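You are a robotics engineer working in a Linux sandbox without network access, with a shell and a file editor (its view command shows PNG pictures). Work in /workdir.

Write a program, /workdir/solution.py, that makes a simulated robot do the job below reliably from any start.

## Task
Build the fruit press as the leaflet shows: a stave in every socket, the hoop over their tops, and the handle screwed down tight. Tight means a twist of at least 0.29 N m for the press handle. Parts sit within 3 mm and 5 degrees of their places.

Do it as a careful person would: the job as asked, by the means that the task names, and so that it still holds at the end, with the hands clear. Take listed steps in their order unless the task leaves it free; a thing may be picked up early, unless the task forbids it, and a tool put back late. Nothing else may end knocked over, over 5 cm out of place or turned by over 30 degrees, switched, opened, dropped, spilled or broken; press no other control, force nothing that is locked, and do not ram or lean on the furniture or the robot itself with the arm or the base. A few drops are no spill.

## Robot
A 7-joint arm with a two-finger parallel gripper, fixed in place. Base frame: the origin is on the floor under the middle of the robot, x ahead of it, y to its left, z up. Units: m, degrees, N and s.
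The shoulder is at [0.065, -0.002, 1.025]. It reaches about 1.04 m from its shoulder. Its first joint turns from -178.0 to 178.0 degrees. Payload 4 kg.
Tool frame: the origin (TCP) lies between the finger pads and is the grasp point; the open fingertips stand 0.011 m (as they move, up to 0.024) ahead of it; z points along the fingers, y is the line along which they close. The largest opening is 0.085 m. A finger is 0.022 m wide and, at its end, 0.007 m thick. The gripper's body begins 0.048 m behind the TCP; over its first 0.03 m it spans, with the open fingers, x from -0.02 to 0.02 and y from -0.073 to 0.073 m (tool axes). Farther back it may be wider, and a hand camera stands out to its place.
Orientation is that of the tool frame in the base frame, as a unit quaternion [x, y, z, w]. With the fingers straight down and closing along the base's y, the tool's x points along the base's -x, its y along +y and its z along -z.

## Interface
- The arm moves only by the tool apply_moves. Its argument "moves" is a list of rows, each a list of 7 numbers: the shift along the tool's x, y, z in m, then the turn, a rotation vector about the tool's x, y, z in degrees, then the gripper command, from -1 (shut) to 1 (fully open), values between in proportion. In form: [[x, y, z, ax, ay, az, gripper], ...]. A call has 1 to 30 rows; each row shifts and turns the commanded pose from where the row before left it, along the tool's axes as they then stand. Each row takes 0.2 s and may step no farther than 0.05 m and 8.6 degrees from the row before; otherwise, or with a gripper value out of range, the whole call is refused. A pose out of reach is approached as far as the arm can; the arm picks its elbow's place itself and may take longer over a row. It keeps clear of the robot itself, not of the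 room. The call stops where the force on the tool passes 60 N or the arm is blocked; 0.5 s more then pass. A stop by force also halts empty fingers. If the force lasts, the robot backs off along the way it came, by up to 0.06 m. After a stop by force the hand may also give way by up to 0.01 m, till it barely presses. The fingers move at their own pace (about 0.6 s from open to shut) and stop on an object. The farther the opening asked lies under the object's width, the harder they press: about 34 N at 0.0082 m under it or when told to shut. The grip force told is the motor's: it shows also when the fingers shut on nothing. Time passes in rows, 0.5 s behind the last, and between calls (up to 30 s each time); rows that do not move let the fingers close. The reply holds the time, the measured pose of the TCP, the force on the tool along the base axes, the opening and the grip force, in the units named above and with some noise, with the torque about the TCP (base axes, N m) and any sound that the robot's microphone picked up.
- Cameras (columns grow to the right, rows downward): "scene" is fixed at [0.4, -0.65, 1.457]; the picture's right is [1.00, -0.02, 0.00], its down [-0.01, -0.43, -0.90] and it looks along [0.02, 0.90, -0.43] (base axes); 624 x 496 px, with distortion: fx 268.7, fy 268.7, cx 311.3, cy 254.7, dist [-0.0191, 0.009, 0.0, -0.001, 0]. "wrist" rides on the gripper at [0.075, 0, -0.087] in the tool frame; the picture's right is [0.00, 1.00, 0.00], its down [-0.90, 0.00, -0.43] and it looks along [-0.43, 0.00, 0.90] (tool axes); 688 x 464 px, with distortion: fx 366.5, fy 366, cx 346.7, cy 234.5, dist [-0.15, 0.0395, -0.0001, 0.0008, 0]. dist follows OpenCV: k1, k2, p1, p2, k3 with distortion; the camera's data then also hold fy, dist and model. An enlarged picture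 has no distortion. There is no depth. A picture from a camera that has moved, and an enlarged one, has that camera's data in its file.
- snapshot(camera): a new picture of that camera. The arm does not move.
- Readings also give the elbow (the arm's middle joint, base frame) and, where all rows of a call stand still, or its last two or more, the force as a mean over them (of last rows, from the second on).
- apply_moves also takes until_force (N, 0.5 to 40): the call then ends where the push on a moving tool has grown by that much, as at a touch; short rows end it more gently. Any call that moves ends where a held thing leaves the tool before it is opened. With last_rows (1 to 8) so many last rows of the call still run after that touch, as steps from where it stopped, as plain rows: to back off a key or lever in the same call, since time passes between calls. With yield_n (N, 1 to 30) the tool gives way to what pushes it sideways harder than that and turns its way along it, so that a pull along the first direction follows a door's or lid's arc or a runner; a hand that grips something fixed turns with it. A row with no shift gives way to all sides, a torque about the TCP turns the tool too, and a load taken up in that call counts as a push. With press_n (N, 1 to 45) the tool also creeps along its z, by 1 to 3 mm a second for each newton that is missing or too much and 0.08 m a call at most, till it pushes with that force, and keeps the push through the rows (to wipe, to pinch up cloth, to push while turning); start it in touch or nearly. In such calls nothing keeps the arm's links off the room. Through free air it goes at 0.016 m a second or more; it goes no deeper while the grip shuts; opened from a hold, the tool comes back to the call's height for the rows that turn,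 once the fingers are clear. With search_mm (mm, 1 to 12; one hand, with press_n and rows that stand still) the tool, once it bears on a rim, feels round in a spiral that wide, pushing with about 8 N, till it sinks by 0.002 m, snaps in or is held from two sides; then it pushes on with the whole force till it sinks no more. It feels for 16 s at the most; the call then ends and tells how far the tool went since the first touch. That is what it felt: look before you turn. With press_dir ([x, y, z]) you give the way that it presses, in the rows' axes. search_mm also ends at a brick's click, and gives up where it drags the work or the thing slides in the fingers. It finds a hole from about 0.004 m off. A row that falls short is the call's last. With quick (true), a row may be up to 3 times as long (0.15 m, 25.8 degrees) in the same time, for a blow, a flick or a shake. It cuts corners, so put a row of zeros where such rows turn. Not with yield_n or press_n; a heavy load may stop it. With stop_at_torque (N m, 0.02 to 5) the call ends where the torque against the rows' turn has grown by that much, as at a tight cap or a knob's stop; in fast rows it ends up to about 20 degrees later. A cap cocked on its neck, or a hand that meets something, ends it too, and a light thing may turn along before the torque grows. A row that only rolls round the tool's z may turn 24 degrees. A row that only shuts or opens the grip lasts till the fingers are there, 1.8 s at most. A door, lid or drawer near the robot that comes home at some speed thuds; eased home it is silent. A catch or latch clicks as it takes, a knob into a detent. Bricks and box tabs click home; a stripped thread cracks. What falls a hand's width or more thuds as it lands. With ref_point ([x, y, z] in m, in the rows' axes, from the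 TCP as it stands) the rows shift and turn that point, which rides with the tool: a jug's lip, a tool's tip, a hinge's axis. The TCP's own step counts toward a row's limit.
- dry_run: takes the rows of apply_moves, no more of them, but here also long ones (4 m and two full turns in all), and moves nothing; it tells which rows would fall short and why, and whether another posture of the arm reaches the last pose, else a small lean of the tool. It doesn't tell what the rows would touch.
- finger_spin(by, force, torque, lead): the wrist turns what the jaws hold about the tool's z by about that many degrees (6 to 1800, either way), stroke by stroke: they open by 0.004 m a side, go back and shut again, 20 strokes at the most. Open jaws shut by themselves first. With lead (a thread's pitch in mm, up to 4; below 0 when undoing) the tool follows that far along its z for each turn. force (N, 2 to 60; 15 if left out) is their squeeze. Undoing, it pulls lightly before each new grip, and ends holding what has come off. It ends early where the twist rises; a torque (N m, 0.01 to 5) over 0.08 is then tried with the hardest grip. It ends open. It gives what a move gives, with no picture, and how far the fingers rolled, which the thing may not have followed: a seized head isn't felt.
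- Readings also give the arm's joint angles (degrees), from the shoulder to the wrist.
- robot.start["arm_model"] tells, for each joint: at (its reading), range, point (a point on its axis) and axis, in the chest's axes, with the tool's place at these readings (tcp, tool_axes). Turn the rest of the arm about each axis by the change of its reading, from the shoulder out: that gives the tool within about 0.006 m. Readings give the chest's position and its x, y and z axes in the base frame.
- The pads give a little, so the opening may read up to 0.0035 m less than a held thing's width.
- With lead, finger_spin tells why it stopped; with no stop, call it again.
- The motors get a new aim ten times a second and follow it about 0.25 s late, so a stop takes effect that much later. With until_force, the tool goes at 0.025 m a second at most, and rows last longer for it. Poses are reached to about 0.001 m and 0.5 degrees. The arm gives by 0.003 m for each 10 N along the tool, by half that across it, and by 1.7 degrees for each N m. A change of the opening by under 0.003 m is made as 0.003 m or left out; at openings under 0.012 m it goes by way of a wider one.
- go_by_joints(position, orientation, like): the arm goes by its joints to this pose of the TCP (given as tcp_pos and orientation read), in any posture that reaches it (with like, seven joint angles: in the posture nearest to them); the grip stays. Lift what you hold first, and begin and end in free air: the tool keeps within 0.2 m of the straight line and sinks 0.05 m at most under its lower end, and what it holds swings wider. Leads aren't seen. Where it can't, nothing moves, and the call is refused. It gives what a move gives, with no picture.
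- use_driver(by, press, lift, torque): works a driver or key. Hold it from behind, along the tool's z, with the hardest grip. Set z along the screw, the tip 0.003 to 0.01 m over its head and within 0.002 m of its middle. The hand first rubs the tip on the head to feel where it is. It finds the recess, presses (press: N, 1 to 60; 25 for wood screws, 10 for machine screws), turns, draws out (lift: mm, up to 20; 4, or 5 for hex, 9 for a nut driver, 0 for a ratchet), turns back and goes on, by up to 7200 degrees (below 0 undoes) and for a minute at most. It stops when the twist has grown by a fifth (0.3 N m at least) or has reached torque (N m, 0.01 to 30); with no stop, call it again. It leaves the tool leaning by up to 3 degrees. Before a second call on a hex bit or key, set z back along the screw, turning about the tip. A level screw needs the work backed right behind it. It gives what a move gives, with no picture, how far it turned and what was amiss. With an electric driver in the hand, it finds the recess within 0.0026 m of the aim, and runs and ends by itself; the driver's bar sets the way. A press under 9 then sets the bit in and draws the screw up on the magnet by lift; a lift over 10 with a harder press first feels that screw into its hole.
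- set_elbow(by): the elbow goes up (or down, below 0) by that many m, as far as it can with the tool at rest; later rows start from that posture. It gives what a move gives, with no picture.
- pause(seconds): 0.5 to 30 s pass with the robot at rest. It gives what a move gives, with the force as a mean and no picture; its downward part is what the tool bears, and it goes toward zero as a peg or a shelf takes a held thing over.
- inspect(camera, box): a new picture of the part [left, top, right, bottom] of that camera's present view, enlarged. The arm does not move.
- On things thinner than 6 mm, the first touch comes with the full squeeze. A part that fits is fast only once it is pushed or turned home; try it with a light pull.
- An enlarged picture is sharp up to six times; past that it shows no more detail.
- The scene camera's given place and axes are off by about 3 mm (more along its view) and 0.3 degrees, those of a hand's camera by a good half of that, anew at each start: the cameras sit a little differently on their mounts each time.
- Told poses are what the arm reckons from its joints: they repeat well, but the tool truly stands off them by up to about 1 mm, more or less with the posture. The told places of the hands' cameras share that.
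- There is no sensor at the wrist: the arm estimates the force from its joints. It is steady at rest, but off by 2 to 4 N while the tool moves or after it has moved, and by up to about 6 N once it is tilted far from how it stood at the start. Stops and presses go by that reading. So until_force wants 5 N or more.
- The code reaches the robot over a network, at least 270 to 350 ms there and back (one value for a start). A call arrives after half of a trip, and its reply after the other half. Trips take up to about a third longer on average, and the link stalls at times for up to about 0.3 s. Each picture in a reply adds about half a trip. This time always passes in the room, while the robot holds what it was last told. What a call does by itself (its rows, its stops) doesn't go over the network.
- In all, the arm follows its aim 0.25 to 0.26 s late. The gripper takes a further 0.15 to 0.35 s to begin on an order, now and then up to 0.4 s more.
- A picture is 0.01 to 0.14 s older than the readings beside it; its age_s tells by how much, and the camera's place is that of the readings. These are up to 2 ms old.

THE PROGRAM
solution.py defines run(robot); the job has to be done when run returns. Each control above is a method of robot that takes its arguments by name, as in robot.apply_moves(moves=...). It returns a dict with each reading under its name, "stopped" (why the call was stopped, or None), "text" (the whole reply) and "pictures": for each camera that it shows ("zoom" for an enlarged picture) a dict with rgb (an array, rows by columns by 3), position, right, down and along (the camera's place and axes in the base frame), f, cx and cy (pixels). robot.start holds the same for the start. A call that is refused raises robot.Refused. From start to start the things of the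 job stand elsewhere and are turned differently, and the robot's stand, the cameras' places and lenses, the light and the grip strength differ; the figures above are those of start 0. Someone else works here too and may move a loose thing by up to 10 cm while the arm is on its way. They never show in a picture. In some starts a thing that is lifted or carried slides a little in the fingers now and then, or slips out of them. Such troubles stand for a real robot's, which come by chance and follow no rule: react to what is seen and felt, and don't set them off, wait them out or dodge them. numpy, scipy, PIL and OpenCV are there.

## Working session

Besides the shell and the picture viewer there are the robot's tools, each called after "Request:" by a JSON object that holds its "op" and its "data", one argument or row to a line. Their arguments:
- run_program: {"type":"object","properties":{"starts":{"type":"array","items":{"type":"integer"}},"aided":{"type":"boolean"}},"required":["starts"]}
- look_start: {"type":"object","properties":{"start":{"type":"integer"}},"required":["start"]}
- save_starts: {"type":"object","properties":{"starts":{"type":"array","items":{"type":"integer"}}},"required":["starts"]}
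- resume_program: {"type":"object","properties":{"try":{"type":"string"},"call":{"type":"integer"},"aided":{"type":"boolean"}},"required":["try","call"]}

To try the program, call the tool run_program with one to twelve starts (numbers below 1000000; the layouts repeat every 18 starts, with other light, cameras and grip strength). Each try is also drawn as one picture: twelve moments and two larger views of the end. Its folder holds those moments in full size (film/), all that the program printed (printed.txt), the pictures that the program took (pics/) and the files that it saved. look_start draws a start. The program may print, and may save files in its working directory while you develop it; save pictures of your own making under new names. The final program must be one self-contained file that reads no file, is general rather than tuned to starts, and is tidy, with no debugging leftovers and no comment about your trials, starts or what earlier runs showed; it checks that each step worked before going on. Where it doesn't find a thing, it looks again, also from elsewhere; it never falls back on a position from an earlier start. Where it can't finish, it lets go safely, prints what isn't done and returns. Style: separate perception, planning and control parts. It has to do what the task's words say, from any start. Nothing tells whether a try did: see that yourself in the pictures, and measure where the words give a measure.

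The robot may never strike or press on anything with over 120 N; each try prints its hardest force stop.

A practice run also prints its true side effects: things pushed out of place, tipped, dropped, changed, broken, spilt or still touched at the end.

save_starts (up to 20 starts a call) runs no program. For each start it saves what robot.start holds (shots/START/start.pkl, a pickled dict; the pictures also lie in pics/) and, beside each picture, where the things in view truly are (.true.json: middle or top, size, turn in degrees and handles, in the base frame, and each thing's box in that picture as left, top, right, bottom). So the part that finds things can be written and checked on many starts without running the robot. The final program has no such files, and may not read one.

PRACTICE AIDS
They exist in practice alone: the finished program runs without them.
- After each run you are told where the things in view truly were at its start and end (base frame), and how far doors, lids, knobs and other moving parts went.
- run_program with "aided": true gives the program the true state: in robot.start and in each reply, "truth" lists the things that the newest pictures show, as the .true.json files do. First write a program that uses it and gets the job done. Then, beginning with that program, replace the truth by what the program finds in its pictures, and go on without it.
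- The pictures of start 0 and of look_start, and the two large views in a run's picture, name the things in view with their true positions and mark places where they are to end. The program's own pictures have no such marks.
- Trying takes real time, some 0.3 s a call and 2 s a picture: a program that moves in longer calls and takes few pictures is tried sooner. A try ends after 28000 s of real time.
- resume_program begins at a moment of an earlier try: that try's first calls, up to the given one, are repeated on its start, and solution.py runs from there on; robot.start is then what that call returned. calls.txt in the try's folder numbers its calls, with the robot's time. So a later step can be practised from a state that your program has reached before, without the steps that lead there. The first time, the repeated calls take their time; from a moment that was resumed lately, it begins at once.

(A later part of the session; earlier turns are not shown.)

```bash
cd /workdir; cat src/4_control.py src/5_job.py
```

```text
# =====================================================================================
# Control
# =====================================================================================

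class Setback(Exception):
    """A step did not work; it may be tried again."""


class Slipped(Setback):
    """The held part has left the fingers."""


class Arm:
    """Moves the arm and the gripper. Keeps the newest readings, and the commanded pose as aim."""
    ROW_TIME, ROW_TURN, ROWS = 0.2, 8.0, 30

    def __init__(self, robot):
        self.robot = robot
        self.reading = robot.start
        self.aim = self.tool
        self.opening = FULL_OPENING
        self.held_width = None

    @property
    def tool(self):
        return pose(self.reading["tcp_pos"], Rotation.from_quat(self.reading["orientation"]).as_matrix())

    @property
    def q(self):
        return np.array(self.reading["joint angles"], float)

    @property
    def gap(self):
        return float(np.clip(self.reading["finger_gap"], 0, FULL_OPENING))

    @property
    def force(self):
        return np.array(self.reading.get("mean force") or self.reading["force"], float)

    @property
    def twist(self):
        return float(self.reading["moment"][2])

    def _note(self, reply, path):
        """Keeps a reply's readings and how far along path the call got; tells whether it was cut short."""
        self.reading, stopped = reply, bool(reply.get("stopped"))
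        self.aim = min(path, key=lambda at: difference(at, self.tool)) if stopped else path[-1]
        if difference(self.aim, self.tool) > 0.015:
            self.aim = self.tool
        if self.held_width is not None and self.gap < self.held_width - 0.007:
            self.held_width = None
            raise Slipped("the part slipped out of the fingers")
        return stopped

    def _run(self, targets, **options):
        """One row to each target. Rows are rounded as the robot takes them, so no error adds up."""
        grip = float(np.clip(2 * self.opening / FULL_OPENING - 1, -1, 1))
        for first in range(0, len(targets), self.ROWS):
            rows, path = [], [self.aim]
            for target in targets[first:first + self.ROWS]:
                step = inverse(path[-1]) @ target
                shift, spin = step[:3, 3].round(4), turn_vector(step[:3, :3]).round(1)
                rows.append([*map(float, shift), *map(float, spin), grip])
                path += between(path[-1], path[-1] @ pose(shift, turn(spin)), 12)
            if self._note(self.robot.apply_moves(moves=rows, **options), path):
                return True
        return False

    def line(self, *goals, speed=0.12, **options):
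        """Goes in straight lines through the goals; speed is one for all or one for each. True if stopped."""
        targets = []
        for start, goal, pace in zip((self.aim,) + goals, goals, np.broadcast_to(speed, len(goals))):
            step = inverse(start) @ goal
            count = max(np.linalg.norm(step[:3, 3]) / (pace * self.ROW_TIME),
                        np.linalg.norm(turn_vector(step[:3, :3])) / self.ROW_TURN, 1)
            targets += between(start, goal, int(np.ceil(count)))
        return self._run(targets, **options)

    def rise(self, by, speed=0.12, **options):
        return self.line(shifted(self.aim, Z * by), speed=speed, **options)

    def hold_still(self, rows, **options):
        return self._run([self.aim] * rows, **options)

    def roll(self, angle, step, advance=0.0, **options):
        """Turns about the tool's z in steps, advancing along it. True if stopped."""
        shares = np.linspace(0, 1, int(np.ceil(abs(angle) / step)) + 1)[1:]
        return self._run([self.aim @ pose(Z * advance * s, turn(Z * angle * s)) for s in shares], **options)

    def by_joints(self, tool, q):
        reply = self.robot.go_by_joints(
            position=tool[:3, 3].tolist(), orientation=Rotation.from_matrix(tool[:3, :3]).as_quat().tolist(),
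            like=[float(v) for v in q])
        return self._note(reply, [tool])

    def take_bearings(self):
        """In free air the tool stands at its aim, wherever a press or a stop has left that."""
        if np.linalg.norm((self.aim - self.tool)[:3, 3]) > 0.001:
            log("  bearings", (self.aim - self.tool)[:3, 3] * 1000)  #DEV
            self.aim = pose(self.tool[:3, 3], self.aim[:3, :3])
        if np.linalg.norm(turn_vector(self.aim[:3, :3].T @ self.tool[:3, :3])) > 0.7:
            log("  bearings turn", turn_vector(self.aim[:3, :3].T @ self.tool[:3, :3]))  #DEV
            self.aim = self.tool

    def open(self, opening):
        self.held_width = None
        self.opening = min(opening, FULL_OPENING)
        for _ in range(3):
            self.hold_still(1)
            if abs(self.gap - self.opening) < 0.003:
                return

    def grip(self, width):
        """Shuts the fingers; tells whether they stopped on something of that width."""
        self.opening = 0.0
        self.hold_still(1)
        if self.gap > width + 0.002:
            self.hold_still(2)
        if not width - 0.005 < self.gap < width + 0.003:
            return False
        self.held_width = width
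        return True


class Eyes:
    """Takes pictures and turns them into Views with the colour cast and the mounting error taken out."""

    def __init__(self, robot, arm):
        self.robot, self.arm = robot, arm
        self.white = white_balance(robot.start["pictures"]["wrist"])
        self.mount = np.zeros(6)
        self.tool_from_camera = []

    def _view(self, picture):
        camera = told_camera(picture)
        self.tool_from_camera.append(inverse(camera) @ self.arm.tool)
        tool = camera @ rigid(np.median(self.tool_from_camera, axis=0))
        return View(picture, self.white, self.mount, tool, self.arm.gap)

    def wide(self):
        return self._view(self.robot.snapshot(camera="wrist")["pictures"]["wrist"])

    def enlarged(self, wide, points):
        """An enlarged picture of the place of the points in a wide picture from the same pose."""
        return self._view(self.robot.inspect(camera="wrist", box=wide.box_around(points))["pictures"]["zoom"])

    def scene(self):
        picture = self.robot.snapshot(camera="scene")["pictures"]["scene"]
        return View(picture, white_balance(picture))


# =====================================================================================
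# The job
# =====================================================================================

class Job:
    """Carries the steps out and checks each of them."""

    def __init__(self, robot):
        self.robot = robot
        self.arm = Arm(robot)
        self.eyes = Eyes(robot, self.arm)
        self.kin = Kinematics(robot.start)
        self.world = self.planner = self.held = None

    # ---- getting about and looking

    def travel(self, goal):
        """Takes the hand through free air to an Approach's entry."""
        if goal is None:
            raise Setback("no pose within reach is clear")
        barred = []
        for _ in range(4):
            solids = hand_solids(self.arm.gap) + (part_solids(self.held.kind, self.held.frame) if self.held else ())
            stops = self.planner.route(self.arm.q, goal, solids, self.held is not None, barred)
            if stops is None:
                break
            try:
                for tool, q in stops:
                    if self.arm.by_joints(tool, q):
                        raise Setback("the arm was stopped on its way")
                return
            except self.robot.Refused as e:
                log("refused", e)  #DEV
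                barred.append(q)
        raise Setback("no clear way was found")

    def in_hand(self):
        return Thing(self.held.kind, self.arm.tool @ self.held.frame)

    def look(self):
        """Takes a wide picture and brings the list of loose parts up to date. Gives it and the parts in it."""
        view = self.eyes.wide()
        hidden = view.hidden(self.world.press_pieces() + (self.in_hand().pieces() if self.held else []))
        things = find_things(view, self.world.table, hidden)
        self.world.take_in(view, hidden, things)
        show("look", view, things, hidden)  #DEV
        return view, things

    def look_at(self, point, distance):
        self.travel(self.planner.viewpoint(point, distance, self.arm.q, self.arm.gap))
        return self.look()

    def study_pan(self):
        """Finds the pan, and measures it and the hand camera's mounting from several sides."""
        middle = spot_pan(self.eyes.scene())
        if middle is None:
            middle = spot_pan(self.eyes.wide())
        if middle is None:
            raise Setback("the pan was not found")
        self.world = World(pose(middle - Z * (RIM_TOP - 0.03)))
        self.planner = Planner(self.kin, self.world)
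        away = bearing(middle - self.kin.shoulder)
        side = 1 if self.arm.q[6] > 0 else -1
        wides, closes = [], []
        for heading, distance in ((125, 0.42), (90, 0.33), (0, 0.38), (-90, 0.33)):
            rim = apply(self.world.pan, Z * RIM_TOP)
            self.travel(self.planner.viewpoint(rim, distance, self.arm.q, self.arm.gap, None, [away + side * heading]))
            self.arm.hold_still(1)
            wide = self.eyes.wide()
            if not wides:
                around = np.vstack([circle(r, 0, 200) for r in np.arange(0.12, 0.3, 0.02)])
                around = apply(self.world.pan, around[around @ direction(away) < 0.05])
                self.eyes.white = white_balance(wide.picture, wide.project(around))
            pan = find_pan(wide)
            if pan is None:
                raise Setback("the pan was not recognised")
            self.world.pan = pan
            wides.append(wide)
            closes.append(self.eyes.enlarged(wide, apply(pan, circle(PAN_RADIUS, RIM_TOP))))
        self.eyes.mount, pan = calibrate(closes, self.world.pan)
        for view in wides + closes:
            view.remount(self.eyes.mount)
        self.world.pan = face_spout(wides, pan)
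        self.world.leaflet = find_leaflet(wides, pan)
        log("mount", self.eyes.mount, "pan", P(self.world.pan), "leaflet", None if self.world.leaflet is None else P(self.world.leaflet), "white", self.eyes.white)  #DEV
        for view in closes:  #DEV
            log("  view", P(fit_pan(view, self.world.pan, spread=(5, 5, 5, 2))[0]))  #DEV

    def survey(self):
        """Looks over the table on both sides of the pan."""
        pan = self.world.pan[:3, 3]
        back = direction(bearing(pan)) if self.world.leaflet is None else self.world.leaflet[:3, 0]
        for left, behind in ((0.38, 0.03), (0.38, -0.16), (0.0, -0.2), (-0.36, -0.16), (-0.36, 0.06)):
            self.look_at(pan + np.cross(Z, back) * left + back * behind, 0.48)
        self.world.note_area()
        log("loose", [(t.kind.name, t.middle[:2].round(3).tolist()) for t in self.world.loose])  #DEV

    def pan_in(self, view, guess, reach=0.003):
        """The pan's pose as a picture shows it near a guess, and the number of edges that bear it out."""
        in_front = self.world.press_pieces(guess)[1:] + (self.in_hand().pieces() if self.held else [])
        pan, share, count = fit_pan(view, guess, reach, in_front, spread=(10, 10, 0.001, 3))
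        log("  pan", (pan - guess)[:3, 3] * 1000, round(wrap(bearing(pan[:3, 0]) - bearing(guess[:3, 0])), 2), round(share, 2), count)  #DEV
        return pan, count if share > 0.6 and count > 25 else 0

    def locate_pan(self):
        """Looks at the pan from a little way off; if it has moved, measures it anew from two sides."""
        world, found, views = self.world, [], []
        away = bearing(world.pan[:3, 3] - self.kin.shoulder)
        for headings in (None, [away + 90, away + 60], [away - 90, away - 60]):
            rim = apply(world.pan, Z * RIM_TOP)
            self.travel(self.planner.viewpoint(rim, 0.38, self.arm.q, self.arm.gap, self.held, headings, 25))
            views.append(self.eyes.wide())
            show("pan", views[-1], (), None, world.pan)  #DEV
            pan, count = self.pan_in(views[-1], world.pan)
            if count and headings is None and apart(pan, world.pan) < 0.0025:
                return views[-1]
            middle = None if count else spot_pan(views[-1])
            if middle is not None:
                middle = views[-1].on_level(views[-1].project(middle), rim[2]) - Z * RIM_TOP
                pan, count = max((self.pan_in(views[-1], pose(middle, turn(Z * yaw) @ world.pan[:3, :3]), 0.012)
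                                  for yaw in range(-15, 15, 5)), key=lambda fit: fit[1])
            if not count:
                raise Setback("the pan was not found again")
            world.pan = pan
            found.append(pan)
        world.pan = face_spout(views, rigid(np.mean(found[1:], 0)), world.built_pieces())

    def check_hold(self, view):
        """Measures how the held part sits in the fingers."""
        frame, share = fit_hold(view, self.held)
        pads, d = Z * (fingertip(self.arm.gap) - 0.01), frame @ inverse(self.held.frame)  #DEV
        log("  hold", (apply(d, pads) - pads) * 1000, turn_vector(d[:3, :3]), round(share, 2))  #DEV
        show("hold", view, [Thing(self.held.kind, view.tool @ frame)], None, self.world.pan)  #DEV
        if share > 0.6:
            self.held = Thing(self.held.kind, frame)
        return share > 0.6

    # ---- taking, bringing and letting go

    def easiest(self, things, tilts):
        """The grasp and the thing that cost least, those near the press first; or None."""
        plans = [(self.planner.grasp(thing, tilts, self.arm.q), thing) for thing in things]
        return min([pair for pair in plans if pair[0]], default=None,
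                   key=lambda pair: pair[0].cost + 6 * apart(pair[1].frame, self.world.pan))

    def take(self, kind, tilts):
        """Picks up a loose part of a kind with one of the tilts, moving it to a handier place first if need be."""
        things = self.world.of_kind(kind)
        choice = self.easiest(things, tilts)
        if choice is None:
            choice = self.easiest(things, Planner.ANY_TILT)
            if choice is None:
                raise Setback(f"no {kind.name} can be taken")
            self.pick_up(*choice)
            self.put_down(self.planner.handier_place(self.held, choice[1].frame[:3, :3], tilts, self.arm.q))
            choice = self.easiest(self.world.loose[-1:], tilts)
        self.pick_up(*choice)

    def pick_up(self, plan, thing):
        """Goes to a part, looks whether it is still there, and lifts it."""
        kind = thing.kind
        log("take", kind.name, (thing.middle * 1000).round(), "tilt", round(180 - lean(plan.tool)), "q", plan.q.round(), "cost", round(plan.cost, 1))  #DEV
        if abs(self.arm.opening - plan.opening) > 0.002:
            self.arm.open(plan.opening)
        self.travel(plan)
        view, _ = self.look()
        seen, share = sighting(view, kind, thing.frame, view.hidden(self.world.press_pieces()), 0.006)
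        log("  seen", (seen.middle - thing.middle) * 1000, turn_vector(seen.frame[:3, :3] @ thing.frame[:3, :3].T)[2].round(1), round(share, 2))  #DEV
        show("seen", view, [seen], view.hidden())  #DEV
        self.world.forget(thing)
        if share < 0.55:
            raise Setback(f"the {kind.name} is not where it was")
        tool = seen.frame @ inverse(thing.frame) @ plan.tool
        above = shifted(tool, plan.entry[:3, 3] - plan.tool[:3, 3])
        stopped = self.arm.line(shifted(above, -Z * 0.02), tool, speed=0.025, until_force=10)
        width = STAVE_THICK if kind is STAVE and abs(tool[:3, 1] @ seen.frame[:3, 1]) > 0.7 else kind.grip_width
        if stopped or not self.arm.grip(width):
            self.arm.open(plan.opening)
            self.arm.line(above)
            raise Setback(f"the fingers missed the {kind.name}")
        frame = inverse(self.arm.aim) @ seen.frame
        if kind is not HOOP:
            frame = shifted(frame, -Y * apply(frame, kind.middle)[1])
        self.held = Thing(kind, frame)
        self.arm.rise(0.04)

    def put_down(self, plan):
        """Sets the held part on the table as planned, and draws the hand back."""
        self.travel(plan)
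        thing = Thing(self.held.kind, plan.tool @ self.held.frame)
        log("put", P(thing.frame), "q", plan.q.round(), "cost", round(plan.cost, 1))  #DEV
        self.check_hold(self.eyes.wide())
        if self.lower(thing.frame, [(0.006, 0.025), (-0.001, 0.008)], 6) > 0.005:
            raise Setback(f"the {thing.kind.name} met something before the table")
        self.release(plan.opening)
        self.world.loose.append(thing)
        self.arm.line(shifted(self.arm.aim @ pose(-Z * 0.04), Z * 0.04))

    def bring(self, seat, offset, yaws, opening=None):
        """Carries the held part to an offset from a seat in the pan's frame, and checks pan and hold there.

        Gives the seat in the base frame, turned by the chosen one of the yaws, and the opening to let go with.
        """
        world = self.world
        for located in (False, True):
            plan = self.planner.placement(self.held, world.pan @ seat, offset, yaws, self.arm.q, opening)
            self.travel(plan)
            log("bring", self.held.kind.name, "q", plan.q.round(), "cost", round(plan.cost, 1))  #DEV
            chosen = plan.tool @ self.held.frame
            view = self.eyes.wide()
            self.check_hold(view)
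            pan, count = self.pan_in(view, world.pan)
            if count > 100 and apart(pan, world.pan) < 0.0025:
                return pan @ inverse(world.pan) @ chosen, plan.opening
            in_front = self.in_hand().pieces() + [apply(world.pan, PAN_PIECES[1])]
            if located or (count <= 100 and wood_in_place(view, world.press_parts(), in_front)):
                return chosen, plan.opening
            self.locate_pan()

    def release(self, opening):
        self.arm.open(opening)
        self.held = None

    def over(self, seat, height):
        """The tool pose that holds the part at a height over a seat."""
        return shifted(seat, Z * height) @ inverse(self.held.frame)

    def height_over(self, seat):
        return (self.in_hand().frame - seat)[2, 3]

    def lower(self, seat, legs, force):
        """Lowers the held part toward a seat by (height, speed) legs, until it bears. Gives the height left."""
        heights, speeds = zip(*legs)
        self.arm.line(*[self.over(seat, height) for height in heights], speed=speeds, until_force=force)
        log("  down", P(inverse(seat) @ self.in_hand().frame), self.arm.force)  #DEV
        return self.height_over(seat)

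    # ---- the steps

    def thread_on(self, kind):
        """Lowers a plate, block or collar down the spindle onto what is there."""
        place = pose(Z * self.world.stack_height())
        top = SPINDLE_TOP - place[2, 3]
        if self.held is None:
            tilts = {tilt: tilt / 40 for tilt in (0, 15, 30, 40, 50, 56, 62)}
            self.take(kind, self.planner.usable_tilts(kind, self.world.pan @ place, top + 0.02, tilts, self.arm.q))
        seat, opening = self.bring(place, Z * (top + 0.02), Planner.HEADINGS)
        if self.lower(seat, [(top + 0.005, 0.025), (top - 0.006, 0.01), (0.004, 0.025), (-0.002, 0.008)], 8) > 0.004:
            raise Setback(f"the {kind.name} did not go down the spindle")
        self.release(opening)
        self.world.built.append(Thing(kind, place))
        self.arm.line(self.arm.aim @ pose(-Z * 0.07))
        show("after", self.eyes.wide(), self.world.press_parts()[-1:], None, self.world.pan)  #DEV

    def set_stave(self, index):
        """Stands a stave on its end, takes it again by its top and puts it into a socket."""
        self.take(STAVE, {35: 0.0, 30: 0.1, 40: 0.1, 25: 0.4, 45: 0.3, 52: 0.8})
        if self.held.frame[0, 2] > 0:
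            self.held = Thing(STAVE, self.held.frame @ turned_about(STAVE.middle, X * 180))
        self.put_down(self.planner.standing_place(self.held, self.arm.q))
        self.pick_up(*self.easiest(self.world.loose[-1:], {}))
        depth = RING_TOP - PAN_FLOOR
        log("socket", index)  #DEV
        seat, opening = self.bring(socket_pose(index), Z * (depth + 0.014) - Y * 0.022, (0, 180), STAVE_THICK + 0.01)
        if self.lower(seat, [(depth + 0.004, 0.025), (-0.004, 0.01)], 10) > 0.008:
            raise Setback("the stave did not go into its socket")
        self.release(opening)
        self.world.built.append(Thing(STAVE, socket_pose(index)))
        self.arm.rise(0.04)
        show("after", self.eyes.wide(), self.world.press_parts()[-1:], None, self.world.pan)  #DEV

    def lay_hoop(self):
        """Lays the hoop over the staves' tops."""
        place = pose(Z * HOOP_SEAT)
        rise = SPINDLE_TOP + 0.018 - HOOP_SEAT
        if self.held is None:
            tilts = {tilt: tilt / 40 for tilt in (20, 30, 40, 50, 58)}
            self.take(HOOP, self.planner.usable_tilts(HOOP, self.world.pan @ place, rise, tilts, self.arm.q))
        seat, opening = self.bring(place, Z * rise, Planner.HEADINGS, HOOP.grip_width + 0.008)
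        if self.lower(seat, [(0.022, 0.025), (-0.003, 0.006)], 8) > 0.003:
            raise Setback("the hoop did not go down over the staves")
        self.release(opening)
        self.world.built.append(Thing(HOOP, place))
        self.arm.line(self.arm.aim @ pose(-Z * 0.07), speed=0.06)
        show("after", self.eyes.wide(), self.world.press_parts()[-1:], None, self.world.pan)  #DEV

    def socket_order(self):
        """The leaflet's two halves, the one away from the spout first, each from its far end on."""
        order = []
        for half in ([9, 10, 11, 0, 1, 2], [3, 4, 5, 6, 7, 8]):
            source = np.mean([t.middle for t in self.world.of_kind(STAVE)], 0) + self.kin.shoulder
            ends = [np.linalg.norm(apply(self.world.pan, socket_pose(i)[:3, 3]) - source / 2) for i in half]
            order += half if ends[0] > ends[-1] else half[::-1]
        return order
```

```bash
cd /workdir; cat dev/mk.sh dev/hooks.py dev/x1.py dev/x2.py dev/lib.py
```

```text
#!/bin/bash
cd /workdir; cat src/[0-9]_*.py dev/hooks.py dev/$1.py > solution.py; python3 -c "import solution"
import pickle, time, os
np.set_printoptions(precision=2, suppress=True, linewidth=200)
_S = dict(n=0, t=0.0, t0=time.time(), f=None)
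def log(*a):
    if _S['f'] is None: _S['f'] = open('log.txt', 'a')
    print(f"[{_S['n']} {_S['t']:.0f}s]", *a, file=_S['f'], flush=True)
def P(f):
    return f"{(f[:3,3]*1000).round(1)} yaw {bearing(f[:3,0]):.1f} lean {lean(f):.1f}"
def show(name, view, things=(), hidden=None, pan=None):
    im = view.picture['rgb'][..., ::-1].copy()
    if hidden is not None: cv2.drawContours(im, cv2.findContours(hidden.astype(np.uint8), cv2.RETR_LIST, cv2.CHAIN_APPROX_NONE)[0], -1, (255, 0, 0), 1)
    pts = [(apply(t.frame, outline(view, t.kind, t.frame)[0]), (0, 255, 0)) for t in things]
    if pan is not None: pts.append((apply(pan, pan_edges()[0]), (255, 255, 0)))
    for Q, c in pts:
        for u in view.project(Q): cv2.circle(im, tuple(int(v) for v in np.round(u)), 0, c, -1)
    os.makedirs('d', exist_ok=True)
    cv2.imwrite(f"{_S['n']:04d}_{name}.jpg", im, [1, 92])
def _state(job):
    w = job.world
    if w is None: return None
    T = lambda L: [(t.kind.name, t.frame, t.doubt) for t in L]
    return dict(pan=w.pan, leaflet=w.leaflet, area=w.area, loose=T(w.loose), built=T(w.built), held=T([job.held] if job.held else []),
                carry=rigid(np.median(job.eyes.tool_from_camera, 0)) if job.eyes.tool_from_camera else np.eye(4), aim=job.arm.aim, mount=job.eyes.mount, white=job.eyes.white, opening=job.arm.opening, held_width=job.arm.held_width, tool=job.arm.tool, gap=job.arm.gap, q=job.arm.q,
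                reading={k: v for k, v in job.arm.reading.items() if k != 'pictures'})
def _restore(job, s):
    K = {k.name: k for k in KINDS}; T = lambda L: [Thing(K[n], f, d) for n, f, d in L]
    w = job.world = World(s['pan']); w.leaflet, w.area, w.loose, w.built = s['leaflet'], s['area'], T(s['loose']), T(s['built'])
    job.planner = Planner(job.kin, w); job.held = (T(s['held']) + [None])[0]
    job.eyes.mount, job.eyes.white, job.arm.opening, job.arm.held_width = s['mount'], s['white'], s['opening'], s['held_width']
    job.arm.reading = s['reading']; job.arm.aim = s.get('aim', s['tool']); job.eyes.tool_from_camera = [s['carry']] * 9 if 'carry' in s else []
def mark(job, name):
    log('MARK', name); pickle.dump(_state(job), open(f'state_{name}.pkl', 'wb'))
class Spy:
    def __init__(s, robot): s._r = robot; s.start = robot.start; s.Refused = robot.Refused; s.job = None; s.f = open('trace.txt', 'w'); s.truth = None
    def __getattr__(s, name):
        def call(**kw):
            r = getattr(s._r, name)(**kw); _S['n'] += 1; _S['t'] = r.get('time_s', _S['t'])
            k = {a: (b if a != 'moves' else (len(b), (np.sum(b, 0)[:6] * [1e3, 1e3, 1e3, 1, 1, 1]).round(1).tolist(), round(b[-1][6], 2))) for a, b in kw.items() if a not in ('position', 'orientation', 'like')}
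            print(_S['n'], _S['t'], name, k, '->', *[r.get(x) for x in ('tcp_pos', 'force', 'moment', 'finger_gap', 'grasp_force', 'joint angles') if x in r], file=s.f, flush=True)
            known = ('time_s', 'tcp_pos', 'orientation', 'force', 'mean force', 'moment', 'finger_gap', 'grasp_force', 'joint angles', 'elbow', 'joints allow', 'chest', 'pictures')
            extra = [l for l in r['text'].split('\n') if not l.startswith(known)]
            if extra and name not in ('snapshot', 'inspect'): log('   !', name, ' | '.join(extra).replace("the force on the tool changed by as much as was asked; the commanded pose now lies on the row's line, as far along as the tool got", 'touch')[:300])
            if r.get('pictures'): s.truth = r.get('truth')
            for pic in r.get('pictures', {}).values():
                d = {a: b for a, b in pic.items() if a != 'rgb'}; d['png'] = cv2.imencode('.png', pic['rgb'])[1]; d['state'] = _state(s.job); d['truth'] = r.get('truth')
                pickle.dump(d, open(f"{_S['n']:04d}.pkl", 'wb'))
            return r
        return call
def begin(robot, state=None, layout=None):
    spy = Spy(robot)
    if state: spy.start = pickle.load(open(f'/workdir/shots/{layout}/start.pkl', 'rb'))
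    job = spy.job = Job(spy)
    if state: _restore(job, pickle.load(open(state, 'rb')))
    return job
def side(job, name, pts):
    v = View(job.robot.start['pictures']['scene'])
    show(name, View(job.robot.inspect(camera='scene', box=v.box_around(pts))['pictures']['zoom']))
def run(robot):
    job=begin(robot)
    try:
        job.study_pan(); job.survey(); mark(job,'survey')
        job.thread_on(PLATE); mark(job,'plate')
        for i in range(3): job.thread_on(BLOCK); mark(job,f'block{i}')
        for i in job.socket_order()[:2]: job.set_stave(i); mark(job,f'stave{i}')
    except Setback as e: log('SETBACK',e)
    print('real',time.time()-_S['t0'])
def run(robot):
    job=begin(robot,'/workdir/runs/015_start4/state_seated.pkl',4)
    arm=job.arm
    def rep(n):
        v=job.eyes.wide(); base=job.in_hand().frame
        f,sh=max((fit_outline(v,HANDLE,slid(turned_about(base[:3,3],Z*a)@base,base[:3,3]),(2,2,10),0.003,v.hidden()) for a in range(0,60,6)),key=lambda p:p[1])
        log(n,'hand',round(bearing(base[:3,0]),1),'handle',round(bearing(f[:3,0]),1),round(sh,2),arm.force,arm.reading['moment'],arm.gap)
    rep('start')
    for t in (0.2,0.3,0.4,0.5,0.6,0.6,0.8,1.0):
        st=arm.roll(58,2,stop_at_torque=t); rep(f'{t} {st}')
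    arm.open(0.044); arm.rise(0.05); job.held=None
    job.world.built.append(Thing(HANDLE,pose(Z*0.19)))
    c=apply(job.world.pan,Z*0.19); h=bearing(c)+60; ax=attitude(h,88+20); cam=c-attitude(h,88)[:,2]*0.25; tool=pose(cam-ax@CAMERA_PLACE,ax)
    opts=[]
    for h in range(-90,91,15):
        ax=attitude(h,82+10); cam=c-attitude(h,82)[:,2]*0.22; tool=pose(cam-ax@CAMERA_PLACE,ax); opts.append((tool,tool,0.044,0))
    job.travel(job.planner.choose(opts,arm.q,Obstacles(job.world),least=0.02))
    v=job.eyes.wide(); show('low',job.eyes.enlarged(v,apply(job.world.pan,np.vstack([circle(0.06,0.15),circle(0.06,0.22)]))))
    print('real',time.time()-_S['t0'])
import glob,pickle,json,sys,time
for _f in sorted(glob.glob('/workdir/src/[0-9]_*.py')): exec(compile(open(_f).read(),_f,'exec'))
np.set_printoptions(precision=2,suppress=True,linewidth=170)
def ld(f):
    d=pickle.load(open(f,'rb'))
    if 'png' in d: d['rgb']=cv2.imdecode(d['png'],1)
    return d
def draw(view,things=(),hidden=None,pan=None,im=None):
    im=view.picture['rgb'][...,::-1].copy() if im is None else im
    if hidden is not None: cv2.drawContours(im,cv2.findContours(hidden.astype(np.uint8),cv2.RETR_LIST,cv2.CHAIN_APPROX_NONE)[0],-1,(255,0,0),1)
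    pts=[apply(t.frame,outline(view,t.kind,t.frame)[0]) for t in things]
    if pan is not None: pts.append(apply(pan,pan_edges()[0]))
    for P in pts:
        for u in view.project(P): cv2.circle(im,tuple(int(v) for v in np.round(u)),0,(0,255,0),-1)
    for t in things: cv2.putText(im,t.kind.name[:2],tuple(int(v) for v in view.project(t.middle)),0,0.4,(255,255,0),1)
    return im
def sheet(ims,cols,name='m',s=1.0):
    H=max(i.shape[0] for i in ims); W=max(i.shape[1] for i in ims)
    ims=[np.pad(i,((0,H-i.shape[0]),(0,W-i.shape[1]),(0,0))) for i in ims]
    ims+= [0*ims[0]]*(-len(ims)%cols)
    im=np.vstack([np.hstack(ims[i:i+cols]) for i in range(0,len(ims),cols)])
    cv2.imwrite(f'/workdir/pics/{name}.png',cv2.resize(im,None,fx=s,fy=s,interpolation=cv2.INTER_AREA))
def truth(s):
    th={}
    for c in ['scene','wrist']:
        for t in json.load(open(f'/workdir/shots/{s}/pics/000_{c}.true.json'))['things']: th[(t['name'],tuple(t['centre']))]=t
    return list(th.values())
K={k.name:k for k in KINDS}
def vw(f):
    d=ld(f); s=d['state']
    return View(d,s['white'],s['mount'],told_camera(d)@s['carry'] if 'carry' in s else s['tool'],s['gap']),s
def dhold(a,b,gap):
    pads=Z*(fingertip(gap)-0.01); d=a@inverse(b); return np.r_[(apply(d,pads)-pads)*1000,turn_vector(d[:3,:3])]
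def world_of(s,layout):
    T=lambda L:[Thing(K[n],f,d) for n,f,d in L]
    w=World(s['pan']); w.leaflet,w.area,w.loose,w.built=s['leaflet'],s['area'],T(s['loose']),T(s['built'])
    kin=Kinematics(ld(f'/workdir/shots/{layout}/start.pkl'))
    return w,Planner(kin,w)
```

```bash
cd /workdir; python3 -c "
import cv2
cv2.imwrite('pics/m.png',cv2.imread('runs/016_start4/0024_low.jpg'))"; cat runs/016_start4/trace.txt | cut -c1-260; cat runs/015_start4/log.txt | cut -c1-220; sed -n '/^def run/,$p' runs/015_start4/solution.py
```

```text
1 0.0 snapshot {'camera': 'wrist'} ->
2 1183.8 apply_moves {'moves': (29, [0.0, 0.0, 0.0, 0.0, 0.0, 58.0], -1.0), 'stop_at_torque': 0.2} -> [0.6262, 0.0257, 0.9596] [-0.7, -1.2, 2.5] [0.2, -0.08, -0.2] 0.0304 30.6 [-24.3, 53.9, -67.0, 65.2, 48.1, 87.6, 45.3]
3 1183.8 snapshot {'camera': 'wrist'} ->
4 1185.6 apply_moves {'moves': (29, [0.0, 0.0, 0.0, 0.0, 0.0, 58.0], -1.0), 'stop_at_torque': 0.3} -> [0.6263, 0.0258, 0.9596] [-0.6, -1.3, 1.7] [0.27, -0.04, -0.22] 0.0304 31.2 [-24.2, 53.8, -66.6, 65.2, 47.8, 87.4, 44.5]
5 1185.6 snapshot {'camera': 'wrist'} ->
6 1187.5 apply_moves {'moves': (29, [0.0, 0.0, 0.0, 0.0, 0.0, 58.0], -1.0), 'stop_at_torque': 0.4} -> [0.6263, 0.0259, 0.9596] [0.1, -0.8, 1.4] [0.13, -0.11, -0.15] 0.0304 31.4 [-24.1, 53.5, -66.0, 65.2, 47.3, 87.1, 43.3]
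7 1187.5 snapshot {'camera': 'wrist'} ->
8 1189.5 apply_moves {'moves': (29, [0.0, 0.0, 0.0, 0.0, 0.0, 58.0], -1.0), 'stop_at_torque': 0.5} -> [0.6264, 0.0259, 0.9595] [0.5, -0.7, 0.7] [0.19, 0.05, -0.03] 0.0304 30.6 [-24.0, 53.3, -65.5, 65.2, 46.9, 86.9, 42.0]
9 1189.5 snapshot {'camera': 'wrist'} ->
10 1197.0 apply_moves {'moves': (29, [0.0, 0.0, 0.0, 0.0, 0.0, 58.0], -1.0), 'stop_at_torque': 0.6} -> [0.6262, 0.0246, 0.9595] [0.5, -0.9, 0.7] [-0.15, 0.11, 0.38] 0.0312 30.8 [-22.4, 50.0, -57.7, 65.8, 40.8, 83.4, 8.4]
11 1197.0 snapshot {'camera': 'wrist'} ->
12 1199.0 apply_moves {'moves': (29, [0.0, 0.0, 0.0, 0.0, 0.0, 58.0], -1.0), 'stop_at_torque': 0.6} -> [0.6261, 0.0245, 0.9595] [-0.3, 0.0, 0.1] [-0.13, 0.07, -0.02] 0.0308 30.9 [-22.2, 49.7, -56.8, 65.8, 40.0, 83.1, 5.7]
13 1199.0 snapshot {'camera': 'wrist'} ->
14 1201.0 apply_moves {'moves': (29, [0.0, 0.0, 0.0, 0.0, 0.0, 58.0], -1.0), 'stop_at_torque': 0.8} -> [0.626, 0.0243, 0.9596] [-0.2, 0.3, 0.0] [0.05, 0.08, -0.18] 0.0308 30.9 [-22.0, 49.5, -56.2, 65.7, 39.6, 82.9, 4.6]
15 1201.0 snapshot {'camera': 'wrist'} ->
16 1203.2 apply_moves {'moves': (29, [0.0, 0.0, 0.0, 0.0, 0.0, 58.0], -1.0), 'stop_at_torque': 1.0} -> [0.626, 0.0243, 0.9595] [-0.1, 0.1, -0.2] [0.04, 0.18, -0.02] 0.0308 31.2 [-21.7, 49.1, -55.2, 65.7, 38.8, 82.7, 2.0]
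17 1203.2 snapshot {'camera': 'wrist'} ->
18 1205.2 apply_moves {'moves': (1, [0.0, 0.0, 0.0, 0.0, 0.0, 0.0], 0.04)} -> [0.626, 0.0243, 0.9596] [0.2, 0.3, -0.1] [0.01, 0.13, 0.06] 0.0445 0.0 [-21.8, 49.2, -55.4, 65.7, 38.9, 82.7, 2.6]
19 1206.8 apply_moves {'moves': (3, [0.0, 0.0, -50.0, 0.0, 0.0, 0.0], 0.04)} -> [0.6255, 0.0239, 1.0098] [-0.3, -0.3, -0.8] [-0.03, 0.05, 0.02] 0.0445 0.1 [-20.3, 46.7, -55.4, 59.3, 36.9, 89.5, 5.2]
20 1211.0 go_by_joints {} -> [0.5141, 0.0209, 1.0928] [1.2, 0.1, -1.1] [0.04, 0.02, 0.02] 0.0445 0.0 [1.9, 19.6, -0.8, 73.8, 0.3, 86.6, 27.4]
21 1217.3 go_by_joints {} -> [0.5933, -0.0979, 1.0387] [0.2, -0.3, 0.0] [-0.38, 0.4, 0.21] 0.0445 0.1 [-42.7, 60.3, -2.9, 70.8, -71.9, 109.4, 133.1]
22 1219.0 go_by_joints {} -> [0.5922, -0.0981, 0.8883] [-0.2, -0.5, 1.5] [-0.31, 0.27, 0.39] 0.0445 0.1 [-41.8, 76.3, -1.0, 65.8, -69.2, 107.1, 144.5]
23 1219.0 snapshot {'camera': 'wrist'} ->
24 1219.0 inspect {'camera': 'wrist', 'box': [228, 71, 465, 246]} ->
[1 1053s]    ! apply_moves stopped in row 18: touch
[1 1053s]   down [-0.4 -0.3  8.5] yaw -0.0 lean 0.0 [-0.5 -1.2 -1.4]
[4 1065s] roll0 [-1.6 -0.8  7.4] yaw 179.8 lean 0.1 aim [-0.1  0.5 -0.8] -0.1 [ 0.45 -0.28  1.9 ] [0.1, -0.06, 0.23] [ 38.5 -72.9]
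[7 1072s]   back [ 0.3 -0.1  0.9] [-0.01  0.29  0.36] [-64.7  63.3]
[11 1080s] roll1 [-2.9 -0.5  7. ] yaw 179.6 lean 0.5 aim [-0.5  2.6 -0.3] -0.4 [-0.96 -2.67  1.07] [-0.07, 0.07, 0.2] [ 68.4 -60.2]
[14 1086s]   back [ 0.2 -0.1  0.5] [0.   0.   0.04] [-70.6  60.9]
[18 1095s] roll2 [-2.1 -0.7  5.3] yaw 179.7 lean 0.4 aim [-0.7  1.9  0.5] -0.3 [-1.22 -4.14  1.53] [-0.1, -0.05, 0.21] [ 62.7 -62.4]
[21 1101s]   back [-0.   0.3 -0.1] [-0.08 -0.24  0.04] [-69.9  61.3]
[25 1110s] roll3 [-1.9 -0.4  4.9] yaw -180.0 lean 0.3 aim [-0.3  1.9  0. ] 0.0 [ 1.42 -3.68  1.56] [0.18, 0.11, 0.21] [ 62.7 -61.8]
[28 1116s]   back [-0.1  0.3 -0.1] [0.16 0.   0.2 ] [-70.   61.1]
[32 1124s] roll4 [-2.3 -0.7  3.9] yaw 179.4 lean 0.4 aim [-0.6  2.2  0.2] -0.6 [-1.23 -4.77  0.37] [-0.02, 0.12, 0.23] [ 63.8 -62. ]
[35 1131s]   back [-0.1  0.4  0.1] [0.24 0.09 0.04] [-69.   61.2]
[39 1140s] roll5 [-2.5 -0.5  3.4] yaw 179.9 lean 0.2 aim [-0.5  2.5 -0.2] -0.1 [ 0.97 -4.07  1.65] [-0.04, -0.19, 0.08] [ 64.2 -61.3]
[42 1146s]   back [-0.3  0.5  0.4] [0.24 0.09 0.28] [-72.6  60. ]
[46 1154s] roll6 [-2.8 -0.6  2.6] yaw -180.0 lean 0.4 aim [-0.6  2.6 -0.3] 0.0 [ 0.66 -3.25  0.88] [0.11, 0.07, 0.18] [ 60.3 -62.9]
[49 1160s]   back [-0.  -0.1  0. ] [0.16 0.   0.28] [-68.3  61.7]
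[53 1168s] roll7 [-2.7 -0.6  1.5] yaw 179.6 lean 0.4 aim [-0.6  2.5 -0.1] -0.4 [-0.1  -4.56 -0.04] [0.05, 0.36, 0.29] [ 65.  -61.2]
[56 1174s]   back [-0.5 -0.1 -0.5] [0.16 0.   0.04] [-71.7  60.1]
[59 1180s]    ! apply_moves stopped in row 5: the torque grew by the amount asked; the commanded pose is now the measured one
[60 1182s] roll8 [ 0.3 -0.6  1.7] yaw -14.2 lean 0.1 aim [-0.5 -0.3 -0.3] 0.2 [-0.58 -1.33  2.28] [0.26, 0.22, -0.1] [-67.3  45.9]
[60 1182s] MARK seated
[63 1185s] step [ 0.6 -0.9  1.7] yaw -15.6 lean 0.1 aim [-0.8 -0.6 -0.3] 0.7 [-0.06 -0.89  2.24] [0.21, -0.13, 0.5] [-67.   44.6]
[65 1188s] step [ 0.5 -0.9  1.7] yaw -17.5 lean 0.1 aim [-0.8 -0.5 -0.3] 0.8 [-0.46 -0.97  2.3 ] [0.04, -0.33, 0.12] [-66.6  43. ]
[67 1191s] step [ 0.6 -1.   1.7] yaw -19.5 lean 0.1 aim [-0.9 -0.6 -0.3] 0.8 [-0.14 -0.95  2.15] [0.15, -0.14, 0.21] [-66.1  41.1]
[69 1194s] step [ 0.6 -1.   1.7] yaw -21.4 lean 0.2 aim [-0.9 -0.6 -0.3] 1.0 [ 0.16 -1.02  2.04] [0.15, -0.03, 0.65] [-65.7  39.5]
[71 1196s] step [ 0.7 -1.1  1.6] yaw -23.2 lean 0.2 aim [-1.  -0.7 -0.2] 1.1 [-0.17 -0.87  2.08] [0.15, -0.36, 0.55] [-65.2  37.8]
[73 1199s] step [ 0.8 -1.2  1.6] yaw -25.6 lean 0.2 aim [-1.1 -0.8 -0.2] 0.8 [-0.27 -1.36  2.08] [0.16, -0.05, 0.38] [-64.7  35.8]
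[75 1202s] step [ 0.6 -1.2  1.6] yaw -27.5 lean 0.2 aim [-1.1 -0.6 -0.2] 0.9 [1.83 0.25 2.25] [-0.01, -0.29, 0.37] [-64.3  34. ]
[77 1205s] step [ 0.4 -1.1  1.5] yaw -29.5 lean 0.2 aim [-1.1 -0.4 -0.1] 0.8 [-0.42 -1.15  2.5 ] [0.21, 0.16, 0.3] [-63.8  32.3]
[79 1208s] step [ 0.5 -1.3  1.5] yaw -31.5 lean 0.2 aim [-1.2 -0.5 -0.1] 0.8 [-0.19 -1.04  2.56] [0.09, -0.15, 0.47] [-63.3  30.4]
[81 1210s] step [ 0.6 -1.3  1.4] yaw -33.7 lean 0.3 aim [-1.3 -0.6  0. ] 0.6 [-0.38 -1.14  2.37] [0.08, -0.2, 0.43] [-62.8  28.4]
[83 1213s] step [ 0.3 -1.3  1.4] yaw -35.7 lean 0.3 aim [-1.2 -0.3  0. ] 0.6 [1.79 0.48 2.03] [0.08, -0.08, 0.31] [-62.4  26.7]
[85 1216s] step [ 0.1 -1.   1.2] yaw -37.8 lean 0.5 aim [-0.8  0.   0.2] 0.5 [ 2.35 -0.79  1.86] [0.15, 0.13, 0.34] [-62.   24.6]
[87 1219s] step [-0.4 -0.7  1.2] yaw -39.5 lean 0.2 aim [-0.7  0.2  0.2] 0.8 [ 2.63 -1.6   1.65] [0.28, 0.04, 0.33] [-61.3  23. ]
[89 1222s] step [-0.1 -1.   1.2] yaw -41.8 lean 0.4 aim [-0.8  0.   0.2] 0.5 [ 1.68 -2.82  1.35] [0.19, 0.14, 0.03] [-62.2  20.3]
[92 1226s] open [ 0.5 -0.6  1.7] yaw -41.9 lean 0.2 aim [-0.5 -0.5 -0.3] 0.4 [-0.14 -1.08  0.55] [0.22, 0.03, -0.12] [-62.2  20.4]
def run(robot):
    job=begin(robot,'/workdir/runs/014_start4/state_hover.pkl',4)
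    arm=job.arm
    try:
        axis=job.world.pan[:3,3]
        seat=pose(axis+Z*job.world.stack_height(),turn(Z*bearing(job.in_hand().frame[:3,0])))
        h=job.lower(seat,[(0.021,0.025),(0.004,0.005)],5)
        def rep(n):
            arm.hold_still(4); log(n,P(inverse(seat)@job.in_hand().frame),'aim',((arm.aim-arm.tool)[:3,3]*1000).round(1),round(turn_vector(arm.tool[:3,:3].T@arm.aim[:3,:3])[2],1),arm.force,arm.reading['moment'],arm.q[[2,6]])
        start=bearing(arm.aim[:3,0]); q0=arm.q
        for i in range(12):
            st=arm.roll(180,20 if 0<i<8 else 4,THREAD_PITCH/2+(0.001 if i==0 else 0),stop_at_torque=0.3); rep(f'roll{i}')
            if st: break
            h-=THREAD_PITCH/2
            arm.open(0.044); arm.rise(0.028); arm.roll(-180,23)
            tool=pinch(axis,start,0,0.032,seat[2,3]+h+0.005)
            log('  back',((arm.aim-arm.tool)[:3,3]*1000).round(1),turn_vector(arm.tool[:3,:3].T@arm.aim[:3,:3]),arm.q[[2,6]])
            arm.line(shifted(tool,Z*0.024),tool,speed=0.025,until_force=8)
            arm.grip(0.032); job.held=Thing(HANDLE,inverse(tool)@shifted(seat,Z*h))
        mark(job,'seated'); show('w',job.eyes.wide(),[job.in_hand()],None,job.world.pan)
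        for i in range(14):
            arm.roll(2,1); rep('step')
            if abs(arm.twist)>0.95: break
        show('w',job.eyes.wide(),[job.in_hand()],None,job.world.pan)
        arm.open(0.044); rep('open'); arm.rise(0.05); show('w',job.eyes.wide(),[],None,job.world.pan)
    except Setback as e: log('SETBACK',e)
    print('real',time.time()-_S['t0'])
```

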